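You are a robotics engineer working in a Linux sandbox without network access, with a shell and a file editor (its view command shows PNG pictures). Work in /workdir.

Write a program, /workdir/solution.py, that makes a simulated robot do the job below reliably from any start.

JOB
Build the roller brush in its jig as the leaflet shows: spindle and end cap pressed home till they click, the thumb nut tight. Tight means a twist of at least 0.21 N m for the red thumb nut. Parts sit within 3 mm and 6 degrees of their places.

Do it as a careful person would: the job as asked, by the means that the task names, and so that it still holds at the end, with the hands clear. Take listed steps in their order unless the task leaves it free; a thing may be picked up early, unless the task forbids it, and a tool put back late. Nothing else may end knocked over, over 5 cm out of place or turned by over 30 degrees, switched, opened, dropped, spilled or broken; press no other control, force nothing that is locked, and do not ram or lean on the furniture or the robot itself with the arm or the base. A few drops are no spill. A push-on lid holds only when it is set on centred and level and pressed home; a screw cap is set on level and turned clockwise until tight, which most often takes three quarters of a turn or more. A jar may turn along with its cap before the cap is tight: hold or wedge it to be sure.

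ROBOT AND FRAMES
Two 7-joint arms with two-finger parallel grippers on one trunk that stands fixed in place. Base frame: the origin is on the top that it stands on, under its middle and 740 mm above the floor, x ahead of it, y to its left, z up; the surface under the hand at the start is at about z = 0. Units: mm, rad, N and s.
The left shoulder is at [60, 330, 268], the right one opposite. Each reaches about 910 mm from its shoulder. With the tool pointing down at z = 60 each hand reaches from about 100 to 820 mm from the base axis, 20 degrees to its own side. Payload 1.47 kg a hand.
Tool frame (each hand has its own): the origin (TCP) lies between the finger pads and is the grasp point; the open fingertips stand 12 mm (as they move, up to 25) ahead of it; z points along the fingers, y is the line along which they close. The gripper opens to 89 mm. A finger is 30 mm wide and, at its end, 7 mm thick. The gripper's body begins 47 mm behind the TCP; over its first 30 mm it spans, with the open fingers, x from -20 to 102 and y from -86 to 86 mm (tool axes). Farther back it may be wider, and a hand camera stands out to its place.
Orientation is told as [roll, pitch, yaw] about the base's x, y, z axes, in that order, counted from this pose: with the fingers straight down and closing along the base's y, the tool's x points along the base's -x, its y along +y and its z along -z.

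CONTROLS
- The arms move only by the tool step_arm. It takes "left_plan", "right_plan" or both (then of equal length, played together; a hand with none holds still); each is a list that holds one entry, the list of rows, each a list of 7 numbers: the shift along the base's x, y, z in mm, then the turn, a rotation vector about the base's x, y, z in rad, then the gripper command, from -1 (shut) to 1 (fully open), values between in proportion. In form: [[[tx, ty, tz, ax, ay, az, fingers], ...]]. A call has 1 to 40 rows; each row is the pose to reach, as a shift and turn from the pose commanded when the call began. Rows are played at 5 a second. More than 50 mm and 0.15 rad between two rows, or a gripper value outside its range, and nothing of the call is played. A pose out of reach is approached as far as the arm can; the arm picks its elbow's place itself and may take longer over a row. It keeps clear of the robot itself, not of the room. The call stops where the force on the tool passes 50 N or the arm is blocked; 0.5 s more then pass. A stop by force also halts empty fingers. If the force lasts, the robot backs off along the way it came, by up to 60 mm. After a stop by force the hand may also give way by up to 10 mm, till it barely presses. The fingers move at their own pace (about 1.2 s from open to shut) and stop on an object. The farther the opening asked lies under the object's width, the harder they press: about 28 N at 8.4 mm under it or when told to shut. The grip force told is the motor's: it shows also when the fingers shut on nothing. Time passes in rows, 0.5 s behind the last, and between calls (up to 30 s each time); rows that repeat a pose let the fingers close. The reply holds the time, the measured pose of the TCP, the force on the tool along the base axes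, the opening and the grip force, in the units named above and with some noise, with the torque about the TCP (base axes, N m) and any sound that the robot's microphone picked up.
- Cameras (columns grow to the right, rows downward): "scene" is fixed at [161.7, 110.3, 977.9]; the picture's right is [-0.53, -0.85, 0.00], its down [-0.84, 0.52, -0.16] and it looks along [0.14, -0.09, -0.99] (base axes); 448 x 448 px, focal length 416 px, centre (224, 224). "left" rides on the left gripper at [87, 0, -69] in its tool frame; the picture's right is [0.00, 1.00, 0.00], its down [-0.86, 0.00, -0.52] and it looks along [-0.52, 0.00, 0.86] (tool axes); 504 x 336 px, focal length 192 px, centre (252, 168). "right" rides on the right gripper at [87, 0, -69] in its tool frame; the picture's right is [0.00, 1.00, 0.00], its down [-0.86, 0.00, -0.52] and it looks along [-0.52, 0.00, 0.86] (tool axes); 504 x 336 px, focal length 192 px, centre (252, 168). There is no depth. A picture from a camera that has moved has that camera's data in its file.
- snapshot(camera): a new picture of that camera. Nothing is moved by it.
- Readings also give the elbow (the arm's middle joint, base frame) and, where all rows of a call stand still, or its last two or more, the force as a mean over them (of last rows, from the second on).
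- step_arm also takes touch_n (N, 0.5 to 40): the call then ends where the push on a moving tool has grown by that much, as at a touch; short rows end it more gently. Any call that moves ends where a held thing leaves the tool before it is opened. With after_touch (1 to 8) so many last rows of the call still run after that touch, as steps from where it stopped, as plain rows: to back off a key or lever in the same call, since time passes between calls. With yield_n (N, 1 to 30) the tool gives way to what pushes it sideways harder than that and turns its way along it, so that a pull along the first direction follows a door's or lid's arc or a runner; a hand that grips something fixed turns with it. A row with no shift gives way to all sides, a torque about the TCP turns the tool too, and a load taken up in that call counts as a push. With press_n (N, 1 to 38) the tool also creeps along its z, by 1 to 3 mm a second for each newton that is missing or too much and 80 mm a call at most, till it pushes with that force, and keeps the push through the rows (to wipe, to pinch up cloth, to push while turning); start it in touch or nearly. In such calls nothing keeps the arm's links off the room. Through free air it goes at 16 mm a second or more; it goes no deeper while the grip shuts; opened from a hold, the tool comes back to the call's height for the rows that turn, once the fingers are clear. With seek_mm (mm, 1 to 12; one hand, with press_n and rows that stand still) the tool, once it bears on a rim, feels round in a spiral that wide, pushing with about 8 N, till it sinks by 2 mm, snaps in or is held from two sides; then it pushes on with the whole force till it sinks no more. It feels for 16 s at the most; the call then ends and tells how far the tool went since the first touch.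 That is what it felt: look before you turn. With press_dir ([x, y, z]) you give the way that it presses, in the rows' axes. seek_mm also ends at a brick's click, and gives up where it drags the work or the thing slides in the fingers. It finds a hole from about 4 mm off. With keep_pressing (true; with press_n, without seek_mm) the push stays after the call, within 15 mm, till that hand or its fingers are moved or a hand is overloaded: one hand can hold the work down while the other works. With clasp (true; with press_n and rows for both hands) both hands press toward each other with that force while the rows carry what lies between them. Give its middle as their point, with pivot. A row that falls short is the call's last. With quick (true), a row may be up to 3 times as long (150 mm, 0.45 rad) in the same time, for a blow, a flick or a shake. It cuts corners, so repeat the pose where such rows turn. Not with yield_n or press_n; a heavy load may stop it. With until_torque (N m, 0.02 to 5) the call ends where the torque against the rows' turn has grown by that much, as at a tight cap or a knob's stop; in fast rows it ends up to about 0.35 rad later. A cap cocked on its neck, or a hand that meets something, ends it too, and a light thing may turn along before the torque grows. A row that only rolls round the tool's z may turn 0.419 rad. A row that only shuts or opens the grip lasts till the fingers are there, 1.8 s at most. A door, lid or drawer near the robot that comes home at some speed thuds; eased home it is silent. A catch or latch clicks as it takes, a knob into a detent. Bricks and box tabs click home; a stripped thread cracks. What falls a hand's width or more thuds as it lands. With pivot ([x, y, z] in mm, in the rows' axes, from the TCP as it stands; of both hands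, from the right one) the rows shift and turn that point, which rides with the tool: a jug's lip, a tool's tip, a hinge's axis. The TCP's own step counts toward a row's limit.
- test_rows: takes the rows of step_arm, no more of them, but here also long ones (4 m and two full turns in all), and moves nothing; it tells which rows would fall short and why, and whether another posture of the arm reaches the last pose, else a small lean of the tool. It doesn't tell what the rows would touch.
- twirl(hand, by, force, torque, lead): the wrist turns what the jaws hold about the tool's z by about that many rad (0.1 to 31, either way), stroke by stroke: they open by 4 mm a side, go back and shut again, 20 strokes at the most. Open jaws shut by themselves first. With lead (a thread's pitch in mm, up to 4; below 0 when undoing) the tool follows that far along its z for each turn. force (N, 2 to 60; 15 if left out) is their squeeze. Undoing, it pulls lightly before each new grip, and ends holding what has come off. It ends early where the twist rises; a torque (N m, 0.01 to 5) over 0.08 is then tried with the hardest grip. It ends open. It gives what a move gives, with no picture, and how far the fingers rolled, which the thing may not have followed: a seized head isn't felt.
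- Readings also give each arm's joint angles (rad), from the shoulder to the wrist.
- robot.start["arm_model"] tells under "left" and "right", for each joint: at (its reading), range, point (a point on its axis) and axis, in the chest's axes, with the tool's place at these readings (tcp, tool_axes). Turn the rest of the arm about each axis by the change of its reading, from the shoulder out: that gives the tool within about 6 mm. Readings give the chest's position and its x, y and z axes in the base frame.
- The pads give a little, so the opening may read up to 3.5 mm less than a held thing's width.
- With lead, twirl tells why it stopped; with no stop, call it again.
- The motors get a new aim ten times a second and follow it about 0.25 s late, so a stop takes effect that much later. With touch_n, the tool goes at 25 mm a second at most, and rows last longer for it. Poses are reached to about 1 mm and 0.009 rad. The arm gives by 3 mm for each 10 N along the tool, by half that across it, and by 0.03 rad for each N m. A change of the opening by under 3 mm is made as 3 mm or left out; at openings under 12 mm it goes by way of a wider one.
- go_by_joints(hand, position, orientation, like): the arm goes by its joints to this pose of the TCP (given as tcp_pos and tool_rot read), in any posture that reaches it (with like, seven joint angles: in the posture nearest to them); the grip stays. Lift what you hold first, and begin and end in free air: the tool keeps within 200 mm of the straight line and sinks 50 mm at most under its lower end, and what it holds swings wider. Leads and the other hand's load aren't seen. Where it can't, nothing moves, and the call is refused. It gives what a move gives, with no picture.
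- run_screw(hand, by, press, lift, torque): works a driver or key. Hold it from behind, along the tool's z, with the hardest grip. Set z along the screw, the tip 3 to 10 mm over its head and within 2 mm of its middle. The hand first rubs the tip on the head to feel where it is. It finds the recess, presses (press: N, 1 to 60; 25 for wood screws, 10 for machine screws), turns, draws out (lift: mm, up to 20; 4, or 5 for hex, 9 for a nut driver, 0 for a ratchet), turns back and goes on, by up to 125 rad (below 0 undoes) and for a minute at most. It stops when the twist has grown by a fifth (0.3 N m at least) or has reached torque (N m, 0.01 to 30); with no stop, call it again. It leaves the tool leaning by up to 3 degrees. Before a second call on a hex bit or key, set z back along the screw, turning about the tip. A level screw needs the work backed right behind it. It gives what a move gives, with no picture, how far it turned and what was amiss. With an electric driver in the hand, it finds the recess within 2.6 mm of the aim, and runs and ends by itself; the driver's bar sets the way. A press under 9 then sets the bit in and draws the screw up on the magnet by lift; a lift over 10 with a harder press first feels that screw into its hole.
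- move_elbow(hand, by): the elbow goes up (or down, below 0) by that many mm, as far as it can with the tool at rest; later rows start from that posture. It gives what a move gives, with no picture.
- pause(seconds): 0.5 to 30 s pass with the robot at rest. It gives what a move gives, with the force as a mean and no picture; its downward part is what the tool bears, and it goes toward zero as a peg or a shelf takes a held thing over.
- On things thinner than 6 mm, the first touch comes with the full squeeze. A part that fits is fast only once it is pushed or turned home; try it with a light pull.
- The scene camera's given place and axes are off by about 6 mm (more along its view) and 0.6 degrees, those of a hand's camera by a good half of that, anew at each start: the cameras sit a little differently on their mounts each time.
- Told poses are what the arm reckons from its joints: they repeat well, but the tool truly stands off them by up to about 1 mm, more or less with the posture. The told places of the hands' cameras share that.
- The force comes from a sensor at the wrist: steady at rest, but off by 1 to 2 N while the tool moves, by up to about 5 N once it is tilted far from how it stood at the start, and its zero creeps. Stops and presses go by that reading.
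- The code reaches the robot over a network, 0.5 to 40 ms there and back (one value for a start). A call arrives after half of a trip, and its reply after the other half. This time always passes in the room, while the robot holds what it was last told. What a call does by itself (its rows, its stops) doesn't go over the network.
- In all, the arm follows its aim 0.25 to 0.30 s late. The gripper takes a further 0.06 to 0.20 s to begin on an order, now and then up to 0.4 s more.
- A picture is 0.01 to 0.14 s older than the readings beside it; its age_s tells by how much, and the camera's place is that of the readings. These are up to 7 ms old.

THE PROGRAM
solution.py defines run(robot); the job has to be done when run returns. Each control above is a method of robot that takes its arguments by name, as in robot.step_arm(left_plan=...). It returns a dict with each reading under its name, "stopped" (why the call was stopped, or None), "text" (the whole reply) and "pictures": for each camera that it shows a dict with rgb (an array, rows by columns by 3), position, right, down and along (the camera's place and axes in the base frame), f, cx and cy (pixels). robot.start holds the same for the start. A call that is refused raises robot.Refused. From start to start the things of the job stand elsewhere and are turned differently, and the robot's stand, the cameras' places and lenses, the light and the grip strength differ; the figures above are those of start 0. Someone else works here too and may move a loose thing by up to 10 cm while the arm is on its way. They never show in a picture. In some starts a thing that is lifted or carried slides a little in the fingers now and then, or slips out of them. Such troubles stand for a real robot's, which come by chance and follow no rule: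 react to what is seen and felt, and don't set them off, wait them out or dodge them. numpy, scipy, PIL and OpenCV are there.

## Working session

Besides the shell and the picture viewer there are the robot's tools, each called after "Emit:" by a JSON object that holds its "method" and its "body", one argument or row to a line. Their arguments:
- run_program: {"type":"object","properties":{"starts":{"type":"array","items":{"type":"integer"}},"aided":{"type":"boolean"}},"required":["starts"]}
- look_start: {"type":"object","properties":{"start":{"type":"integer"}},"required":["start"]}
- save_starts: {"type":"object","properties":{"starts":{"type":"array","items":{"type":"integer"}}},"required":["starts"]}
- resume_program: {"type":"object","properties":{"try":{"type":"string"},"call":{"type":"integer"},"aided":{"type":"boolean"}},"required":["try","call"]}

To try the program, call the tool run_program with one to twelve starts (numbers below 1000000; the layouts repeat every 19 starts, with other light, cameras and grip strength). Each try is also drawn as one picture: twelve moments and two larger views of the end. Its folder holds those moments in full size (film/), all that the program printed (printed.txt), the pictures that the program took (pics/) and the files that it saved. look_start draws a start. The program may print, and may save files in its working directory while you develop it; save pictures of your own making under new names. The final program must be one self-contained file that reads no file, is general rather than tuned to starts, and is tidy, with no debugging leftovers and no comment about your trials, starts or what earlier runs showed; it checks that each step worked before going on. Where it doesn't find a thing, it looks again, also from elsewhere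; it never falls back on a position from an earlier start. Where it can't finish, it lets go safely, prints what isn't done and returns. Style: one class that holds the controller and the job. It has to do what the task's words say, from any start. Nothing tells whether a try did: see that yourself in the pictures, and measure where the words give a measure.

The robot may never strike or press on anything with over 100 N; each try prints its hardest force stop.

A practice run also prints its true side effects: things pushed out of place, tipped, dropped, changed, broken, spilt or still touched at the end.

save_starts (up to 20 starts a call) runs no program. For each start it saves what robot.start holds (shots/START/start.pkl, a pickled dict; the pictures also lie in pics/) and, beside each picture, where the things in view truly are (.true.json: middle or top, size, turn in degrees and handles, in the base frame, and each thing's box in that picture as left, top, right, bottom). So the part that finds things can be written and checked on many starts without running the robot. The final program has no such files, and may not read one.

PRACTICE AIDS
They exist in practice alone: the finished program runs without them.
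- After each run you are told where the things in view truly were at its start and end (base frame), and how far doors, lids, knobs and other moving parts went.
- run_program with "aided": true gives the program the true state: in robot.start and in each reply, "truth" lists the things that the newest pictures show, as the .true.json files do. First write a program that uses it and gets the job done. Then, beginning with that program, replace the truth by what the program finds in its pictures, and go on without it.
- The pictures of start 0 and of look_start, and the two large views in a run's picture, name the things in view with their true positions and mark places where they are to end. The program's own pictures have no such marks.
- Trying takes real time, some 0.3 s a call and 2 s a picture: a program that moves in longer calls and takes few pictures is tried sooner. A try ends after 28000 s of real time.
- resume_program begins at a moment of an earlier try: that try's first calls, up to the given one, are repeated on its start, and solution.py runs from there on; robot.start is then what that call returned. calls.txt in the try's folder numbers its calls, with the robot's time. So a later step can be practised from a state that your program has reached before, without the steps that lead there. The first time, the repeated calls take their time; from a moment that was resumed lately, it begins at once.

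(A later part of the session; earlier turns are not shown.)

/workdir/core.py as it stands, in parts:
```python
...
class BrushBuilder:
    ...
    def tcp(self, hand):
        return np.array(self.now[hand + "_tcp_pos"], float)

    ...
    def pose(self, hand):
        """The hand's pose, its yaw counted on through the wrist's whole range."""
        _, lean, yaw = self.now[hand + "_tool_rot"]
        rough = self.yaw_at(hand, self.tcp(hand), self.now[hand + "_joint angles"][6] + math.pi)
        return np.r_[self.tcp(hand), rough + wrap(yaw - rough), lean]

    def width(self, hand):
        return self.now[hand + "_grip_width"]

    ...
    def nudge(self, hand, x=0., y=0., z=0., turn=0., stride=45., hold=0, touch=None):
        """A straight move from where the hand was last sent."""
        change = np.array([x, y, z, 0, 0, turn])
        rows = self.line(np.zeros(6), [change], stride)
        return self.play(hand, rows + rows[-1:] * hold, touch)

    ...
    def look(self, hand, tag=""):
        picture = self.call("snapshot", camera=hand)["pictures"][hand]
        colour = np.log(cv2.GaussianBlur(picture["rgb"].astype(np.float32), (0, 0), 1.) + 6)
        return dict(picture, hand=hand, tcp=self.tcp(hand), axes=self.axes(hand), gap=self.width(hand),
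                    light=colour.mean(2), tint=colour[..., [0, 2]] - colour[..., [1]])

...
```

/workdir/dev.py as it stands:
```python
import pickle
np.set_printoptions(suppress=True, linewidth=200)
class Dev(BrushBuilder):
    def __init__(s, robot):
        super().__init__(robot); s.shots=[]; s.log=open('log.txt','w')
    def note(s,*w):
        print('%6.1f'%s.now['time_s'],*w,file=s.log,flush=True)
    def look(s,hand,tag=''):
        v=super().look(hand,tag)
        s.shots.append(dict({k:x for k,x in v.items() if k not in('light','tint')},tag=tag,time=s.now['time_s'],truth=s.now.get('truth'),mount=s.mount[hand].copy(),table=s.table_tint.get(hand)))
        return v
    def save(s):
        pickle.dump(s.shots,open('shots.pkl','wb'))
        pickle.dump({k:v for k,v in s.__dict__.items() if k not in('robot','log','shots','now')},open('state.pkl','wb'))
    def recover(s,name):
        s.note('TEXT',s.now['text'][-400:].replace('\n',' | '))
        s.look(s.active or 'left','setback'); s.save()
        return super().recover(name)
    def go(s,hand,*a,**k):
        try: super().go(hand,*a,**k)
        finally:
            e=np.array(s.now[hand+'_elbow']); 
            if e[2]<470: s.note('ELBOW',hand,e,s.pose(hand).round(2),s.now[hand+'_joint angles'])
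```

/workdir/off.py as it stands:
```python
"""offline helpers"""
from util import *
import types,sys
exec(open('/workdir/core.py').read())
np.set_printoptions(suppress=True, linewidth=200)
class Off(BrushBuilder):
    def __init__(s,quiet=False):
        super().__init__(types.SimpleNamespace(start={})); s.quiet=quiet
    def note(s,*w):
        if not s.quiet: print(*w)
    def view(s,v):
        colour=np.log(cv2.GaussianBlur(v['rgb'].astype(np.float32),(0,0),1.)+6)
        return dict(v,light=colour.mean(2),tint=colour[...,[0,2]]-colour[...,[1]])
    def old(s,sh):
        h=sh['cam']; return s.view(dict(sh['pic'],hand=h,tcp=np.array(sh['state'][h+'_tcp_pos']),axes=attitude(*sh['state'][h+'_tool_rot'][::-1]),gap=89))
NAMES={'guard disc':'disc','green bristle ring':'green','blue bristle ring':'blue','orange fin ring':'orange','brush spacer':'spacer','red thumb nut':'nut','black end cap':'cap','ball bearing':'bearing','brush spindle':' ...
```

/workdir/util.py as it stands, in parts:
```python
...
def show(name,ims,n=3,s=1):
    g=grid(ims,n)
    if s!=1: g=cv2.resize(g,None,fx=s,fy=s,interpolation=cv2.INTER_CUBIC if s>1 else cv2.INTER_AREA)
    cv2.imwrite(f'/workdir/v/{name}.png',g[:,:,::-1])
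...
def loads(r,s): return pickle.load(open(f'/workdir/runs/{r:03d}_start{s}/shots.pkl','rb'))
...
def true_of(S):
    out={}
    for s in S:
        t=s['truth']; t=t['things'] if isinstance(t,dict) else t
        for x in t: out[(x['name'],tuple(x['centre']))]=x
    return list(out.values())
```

View /workdir/runs/024_start40/film.png

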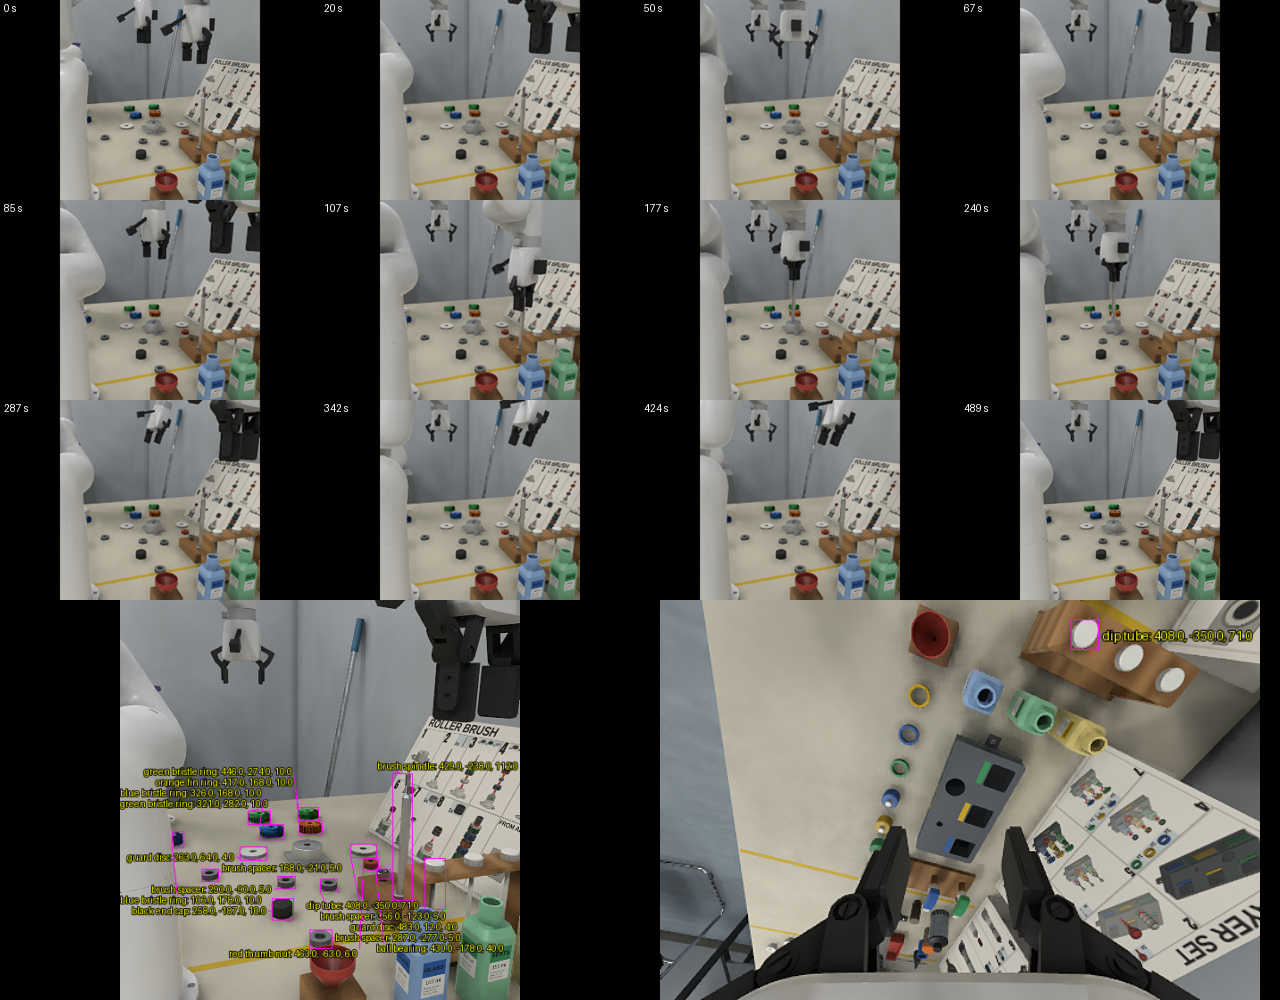

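```bash
cd /workdir; grep -E "ELBOW|test" runs/024_start52/log.txt | awk '$1>415 && $1<432' | cut -c1-200; awk '$0~/ 42[4-9]\.| 430\./' runs/024_start52/calls.txt | cut -c1-260 | head; grep -v -E " (test|map|spots|ELBOW|aim|fit) " runs/024_start40/log.txt | awk '$1>243 && $1<320' | cut -c1-230 | sed 's/stopped stopped in row.*row.s line*/STOP/'; python3 - <<'E'
from off import *
S=loads(24,40)
print([(s['tag'],s['time']) for s in S if s['tag'] not in('survey','socket')])
ims=[s['rgb'] for s in S if s['tag'] in('collar','setback')][:3]
ims+=[cv2.imread(f)[:,:,::-1] for f in ('runs/024_start40/film/06_177s.png','runs/024_start40/film/07_240s.png')]
show('a',ims,3,1.3)
for s in S:
    if s['tag']=='setback':
        for t in true_of([s]):
            if 'spindle' in t['name']: print(s['time'],s['tcp'],t)
        break
E
```

```text
323 424.2 s step_arm
324 424.2 s snapshot
325 425.9 s step_arm
326 426.8 s step_arm
327 428.1 s step_arm
328 429.4 s step_arm
329 430.3 s step_arm
330 430.3 s snapshot
 243.4 STOP [360.9  10.7 217.9] [0.0, 0.1, 0.6] [-0.04, -0.06, 0.0]
 243.4 lowered spindle [360.4  10.4  18. ] 5 [0.0, 0.1, 0.6]
 247.3 stopped stopped in row 17 (right hand): the force on the tool changed by as much as was asked; the commanded pose now lies on the row's li [363.   12.8 217. ] [-0.7, 0.0, -0.5] [-0.08, 0.0, 0.0]
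 247.3 push 20 [363.   12.8 217. ] False
 255.8 push 38 [365.1  15.1 198.9] False
 261.2 stopped stopped in row 25 (right hand): the force on the tool passed its limit at 51 N (the readings are from after the stop); the command [365.5  16.7 193.2] [-1.5, -0.9, 3.4] [-0.29, 0.22, 0.0]
 261.2 push 50 [365.5  16.7 193.2] False
 268.2 stopped stopped in row 33 (right hand): the force on the tool passed its limit at 50 N (the readings are from after the stop); the command [368.2  20.2 192.9] [-1.1, 0.1, 2.0] [-0.18, 0.07, -0.01]
 268.2 push 50 [368.2  20.2 192.9] False
 268.2 SETBACK the spindle didn't click
 268.2 TEXT ] | right_elbow: [124.1, -290.0, 556.1] | right joints allow a turn about the tool's z of: [4.363, -2.269] | chest position: [-0.1, 0.0, 268.0] | chest axes: [[1.0, 0.0, 0.0], [0.0, 1.0, 0.0], [0.0, 0.0, 1.0]] | stops 
 274.8 STOP [ 429.7 -237.8  193.1] [-0.8, 0.0, 0.9] [-0.03, 0.0, 0.0]
 275.9 released spindle [ 429.7 -237.8  193.4] []
 301.0 plan right [ 428.   -237.    178.1    -1.05    0.  ] turn 1.3 room -10.9 cost 35.5
 313.9 gripped spindle 13.5 [ -1.29  -0.41 171.5 ] [ 429.   -237.6   177.5    -1.05    0.  ]
 316.1 SETBACK the fingers didn't close on the spindle
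 316.1 TEXT 2, 0.3, 0.0] | right_torque: [-0.04, -0.04, 0.0] | right_grip_width: 39.5 | right_grasp_force: 0.2 | right_joint angles: [0.054, -0.333, 0.164, 2.255, 0.058, 1.211, -1.904] | right_elbow: [12.9, -323.9, 562.0] | right 
[('sight spindle', 103.6), ('collar', 106.8), ('setback', 268.2), ('sight spindle', 309.1), ('collar', 312.3), ('setback', 316.1), ('sight spindle', 351.7), ('collar', 355.1), ('setback', 359.1), ('sight spindle', 393.6), ('collar', 397.0), ('setback', 400.8), ('sight spindle', 433.7), ('collar', 437.1), ('setback', 441.1), ('sight spindle', 475.8), ('collar', 479.1)]
268.2 [368.2  20.2 192.9] {'name': 'brush spindle', 'centre': [365.0, 17.0, 134.0], 'size': [24.0, 24.0, 212.0], 'yaw': -79.0, 'tilt': 5, 'foot_top_z': [27.0, 241.0]}
268.2 [368.2  20.2 192.9] {'name': 'spindle block', 'centre': [430.0, -213.0, 21.0], 'size': [120.0, 70.0, 41.0], 'yaw': -90.0, 'tilt': 0, 'foot_top_z': [0.0, 41.0]}
```

View /workdir/v/a.png

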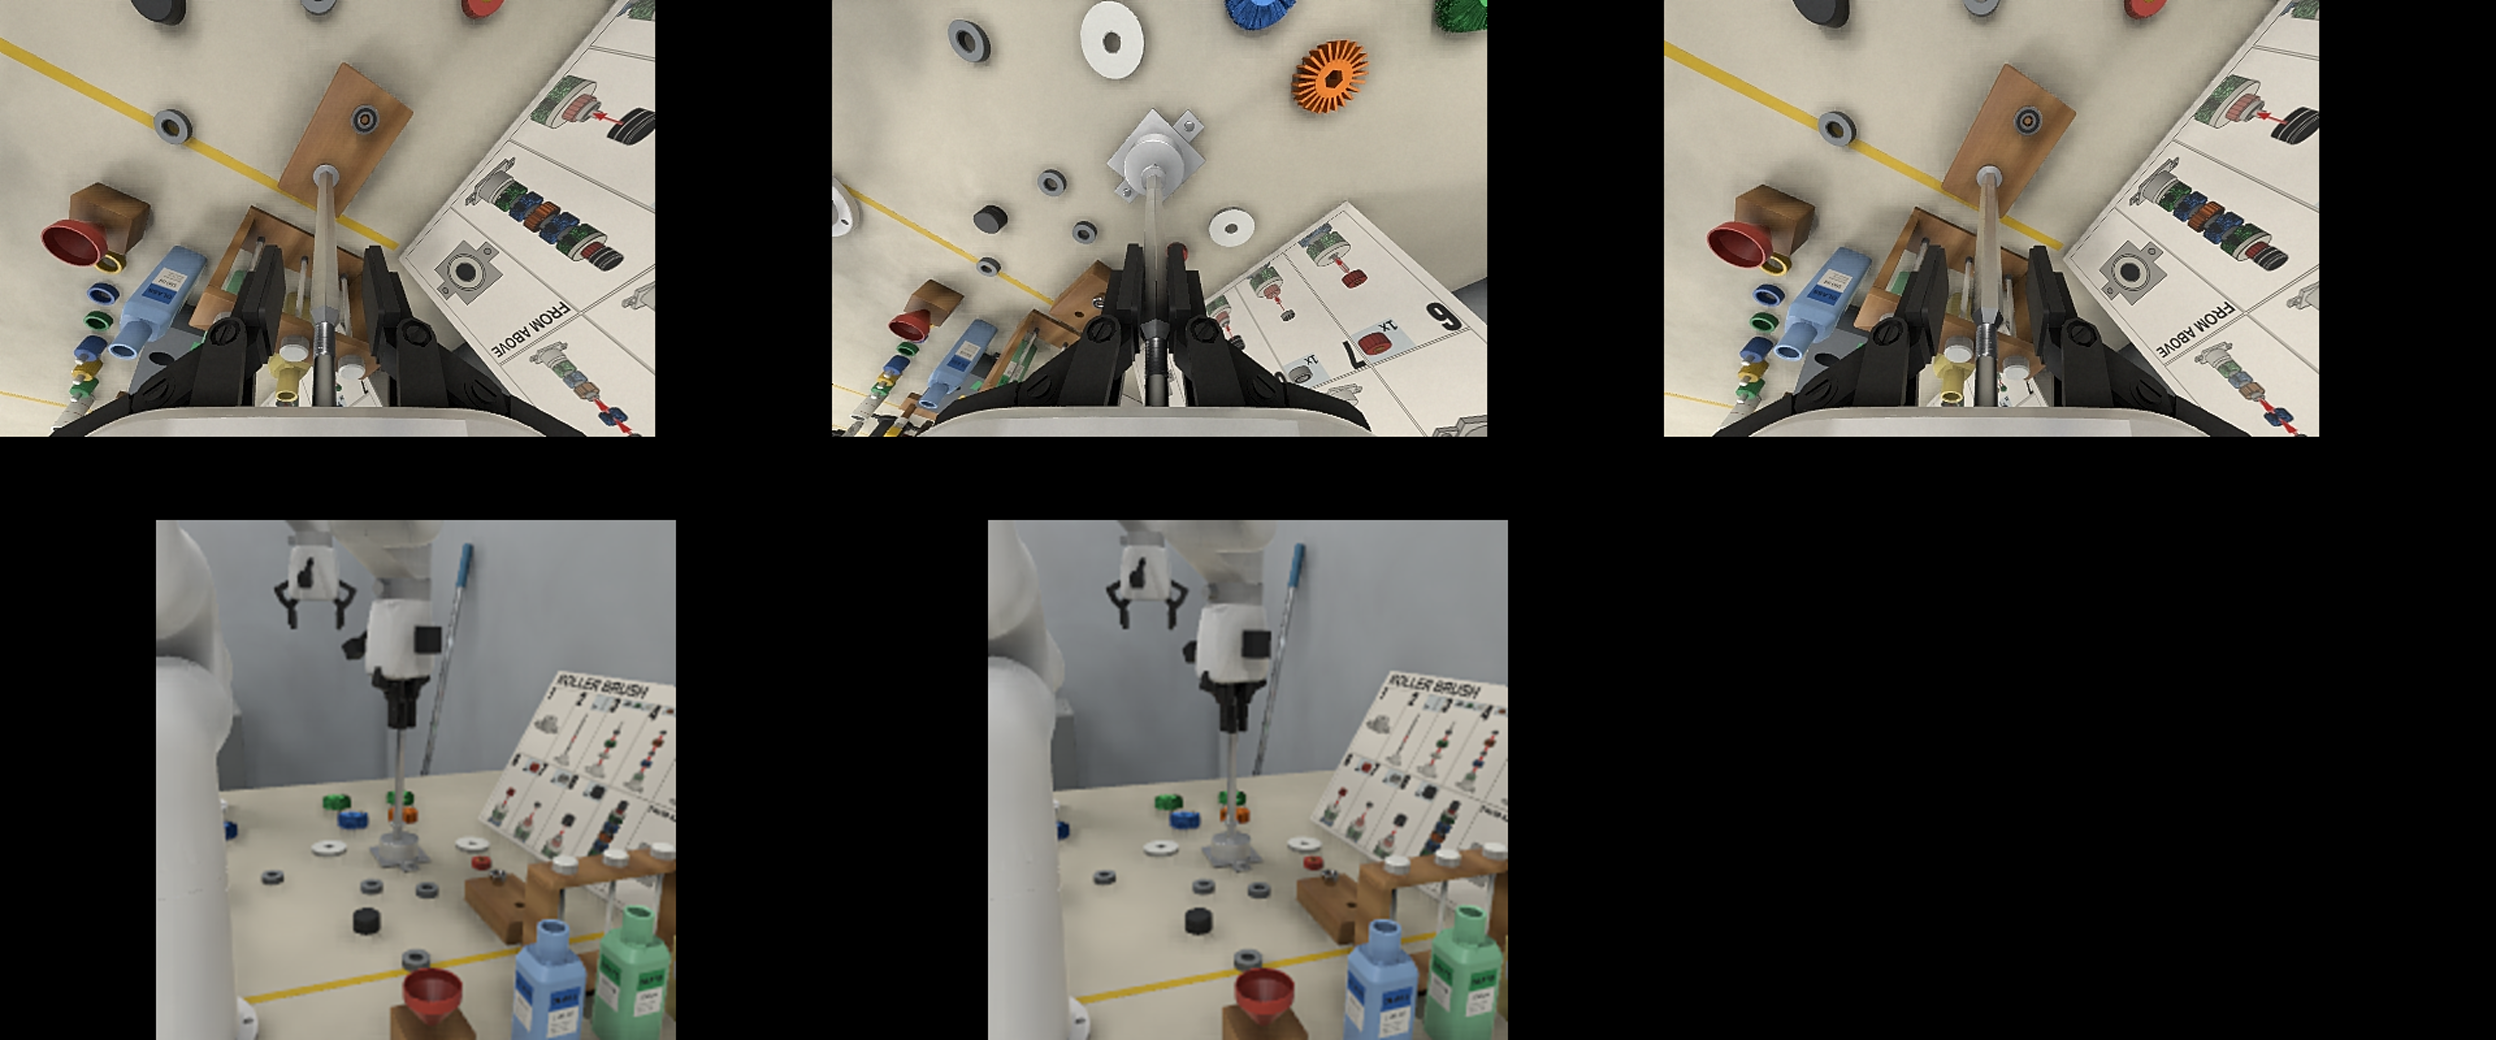

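```bash
cd /workdir; awk '$2>106 && $2<120' runs/024_start40/calls.txt | cut -c1-100; cp solution.py /tmp/sol_keep.py; cat > t2.py <<'E'
def run(robot):
    b=Dev(robot); h='right'; b.active=h; b.gap[h]=0
    def rep(tag):
        v=b.look(h,tag); t=b.now['truth']; t=t['things'] if isinstance(t,dict) else t
        print(tag,b.tcp(h),b.pose(h)[3:].round(3),b.width(h),b.now[h+'_torque'],[(x['centre'],x['tilt'],x['yaw'],x['foot_top_z']) for x in t if x['name']=='brush spindle'])
    rep('arrived')
    b.nudge(h,z=-66,touch=4); rep('touched')
    b.nudge(h,z=5); rep('lifted')
    b.nudge(h,-14.75,-8.43); rep('over')
    b.nudge(h,60,-40,10); rep('aside')
    b.save()
E
cat core.py dev.py t2.py > solution.py
python3 - <<'E'
from off import *
for s in loads(22,36):
    if s['tag'] in('held spindle','setback'):
        print(s['tag'],s['time'],s['tcp'],s['gap'],[(x['centre'],x['tilt'],x['yaw'],x['foot_top_z']) for x in true_of([s]) if x['name']=='brush spindle'])
E
```

```text
76 106.8 s step_arm
77 106.8 s snapshot
78 108.1 s step_arm
79 109.3 s step_arm
80 111.8 s step_arm
81 114.0 s step_arm
82 114.7 s step_arm
83 115.5 s step_arm
84 116.2 s step_arm
85 116.9 s step_arm
86 117.7 s step_arm
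87 118.4 s step_arm
88 119.6 s step_arm
setback 111.0 [310.8 -38.5 230.1] 7.6 [([310.0, -39.0, 131.0], 0, -90.0, [25.0, 237.0])]
setback 220.8 [ 457.2 -140.8  267.8] 40.3 [([310.0, -40.0, 115.0], 0, -90.0, [9.0, 221.0])]
setback 266.0 [ 457.4 -141.6  268.3] 40.3 [([310.0, -40.0, 115.0], 0, -90.0, [9.0, 221.0])]
setback 309.6 [ 456.5 -140.8  268. ] 40.3 [([310.0, -40.0, 115.0], 0, -90.0, [9.0, 221.0])]
```

Emit:
{"method": "resume_program", "body": {
  "try": "024_start40",
  "call": 80,
  "aided": true
}}

```text
start 40: the program ran to its end; ended at 117 s after 9 calls; force stops 0; side effects: rb spindle is still touched; picture: runs/025_start40/film.png
truly, at the start (base frame, mm): guard disc middle [263.0, 64.0, 4.0], turned -144.0 degrees; green bristle ring middle [321.0, 282.0, 10.0], turned 74.0 degrees; brush spacer middle [290.0, -90.0, 5.0], turned 62.0 degrees; blue bristle ring middle [326.0, 168.0, 10.0], turned 40.0 degrees; brush spacer middle [168.0, -21.0, 5.0], turned 152.0 degrees; orange fin ring middle [417.0, 168.0, 10.0], turned 68.0 degrees; brush spacer middle [287.0, -277.0, 5.0], turned 132.0 degrees; blue bristle ring middle [106.0, 178.0, 10.0], turned -112.0 degrees; brush spacer middle [356.0, -123.0, 5.0], turned -136.0 degrees; green bristle ring middle [446.0, 274.0, 10.0], turned 74.0 degrees; guard disc middle [483.0, 12.0, 4.0], turned 72.0 degrees; ball bearing middle [430.0, -178.0, 40.0], turned -90.0 degrees; brush spindle middle [430.0, -238.0, 112.0], turned -90.0 degrees; red thumb nut middle [463.0, -63.0, 6.0], turned -54.0 degrees; black end cap middle [258.0, -187.0, 10.0], turned -27.0 degrees; dip tube middle [465.0, -350.0, 71.0], turned -90.0 degrees
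truly, at the end (base frame, mm): guard disc middle [263.0, 64.0, 4.0], turned -144.0 degrees; green bristle ring middle [321.0, 282.0, 10.0], turned 74.0 degrees; brush spacer middle [290.0, -90.0, 5.0], turned 62.0 degrees; blue bristle ring middle [326.0, 168.0, 10.0], turned 40.0 degrees; brush spacer middle [168.0, -21.0, 5.0], turned 152.0 degrees; orange fin ring middle [417.0, 168.0, 10.0], turned 68.0 degrees; brush spacer middle [287.0, -277.0, 5.0], turned 132.0 degrees; blue bristle ring middle [106.0, 178.0, 10.0], turned -112.0 degrees; brush spacer middle [356.0, -123.0, 5.0], turned -136.0 degrees; green bristle ring middle [446.0, 274.0, 10.0], turned 74.0 degrees; guard disc middle [483.0, 12.0, 4.0], turned 72.0 degrees; ball bearing middle [430.0, -178.0, 40.0], turned -90.0 degrees; brush spindle middle [419.0, -31.0, 151.0], turned -90.0 degrees; red thumb nut middle [463.0, -63.0, 6.0], turned -54.0 degrees; black end cap middle [258.0, -187.0, 10.0], turned -27.0 degrees; roller brush leaflet middle [653.0, -81.0, 133.0], turned -87.0 degrees
arrived [373.9  19.4 261.7] [-1.047  0.   ] 12.0 [-0.02, -0.03, 0.01] [([374.0, 19.0, 168.0], 0, -90.0, [62.0, 274.0])]
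touched [374.9  18.6 230. ] [-1.045  0.003] 12.0 [0.01, 0.02, 0.0] [([374.0, 17.0, 136.0], 1, -90.0, [30.0, 242.0])]
lifted [374.9  18.1 234.6] [-1.045  0.002] 12.0 [-0.06, -0.03, -0.01] [([374.0, 17.0, 141.0], 1, -90.0, [35.0, 247.0])]
over [360.1  10.3 235. ] [-1.045  0.002] 12.0 [-0.02, -0.05, 0.0] [([359.0, 9.0, 141.0], 1, -90.0, [35.0, 248.0])]
aside [420.  -29.7 245. ] [-1.044  0.002] 12.0 [-0.1, -0.08, 0.0] [([419.0, -31.0, 151.0], 1, -90.0, [45.0, 258.0])]
```

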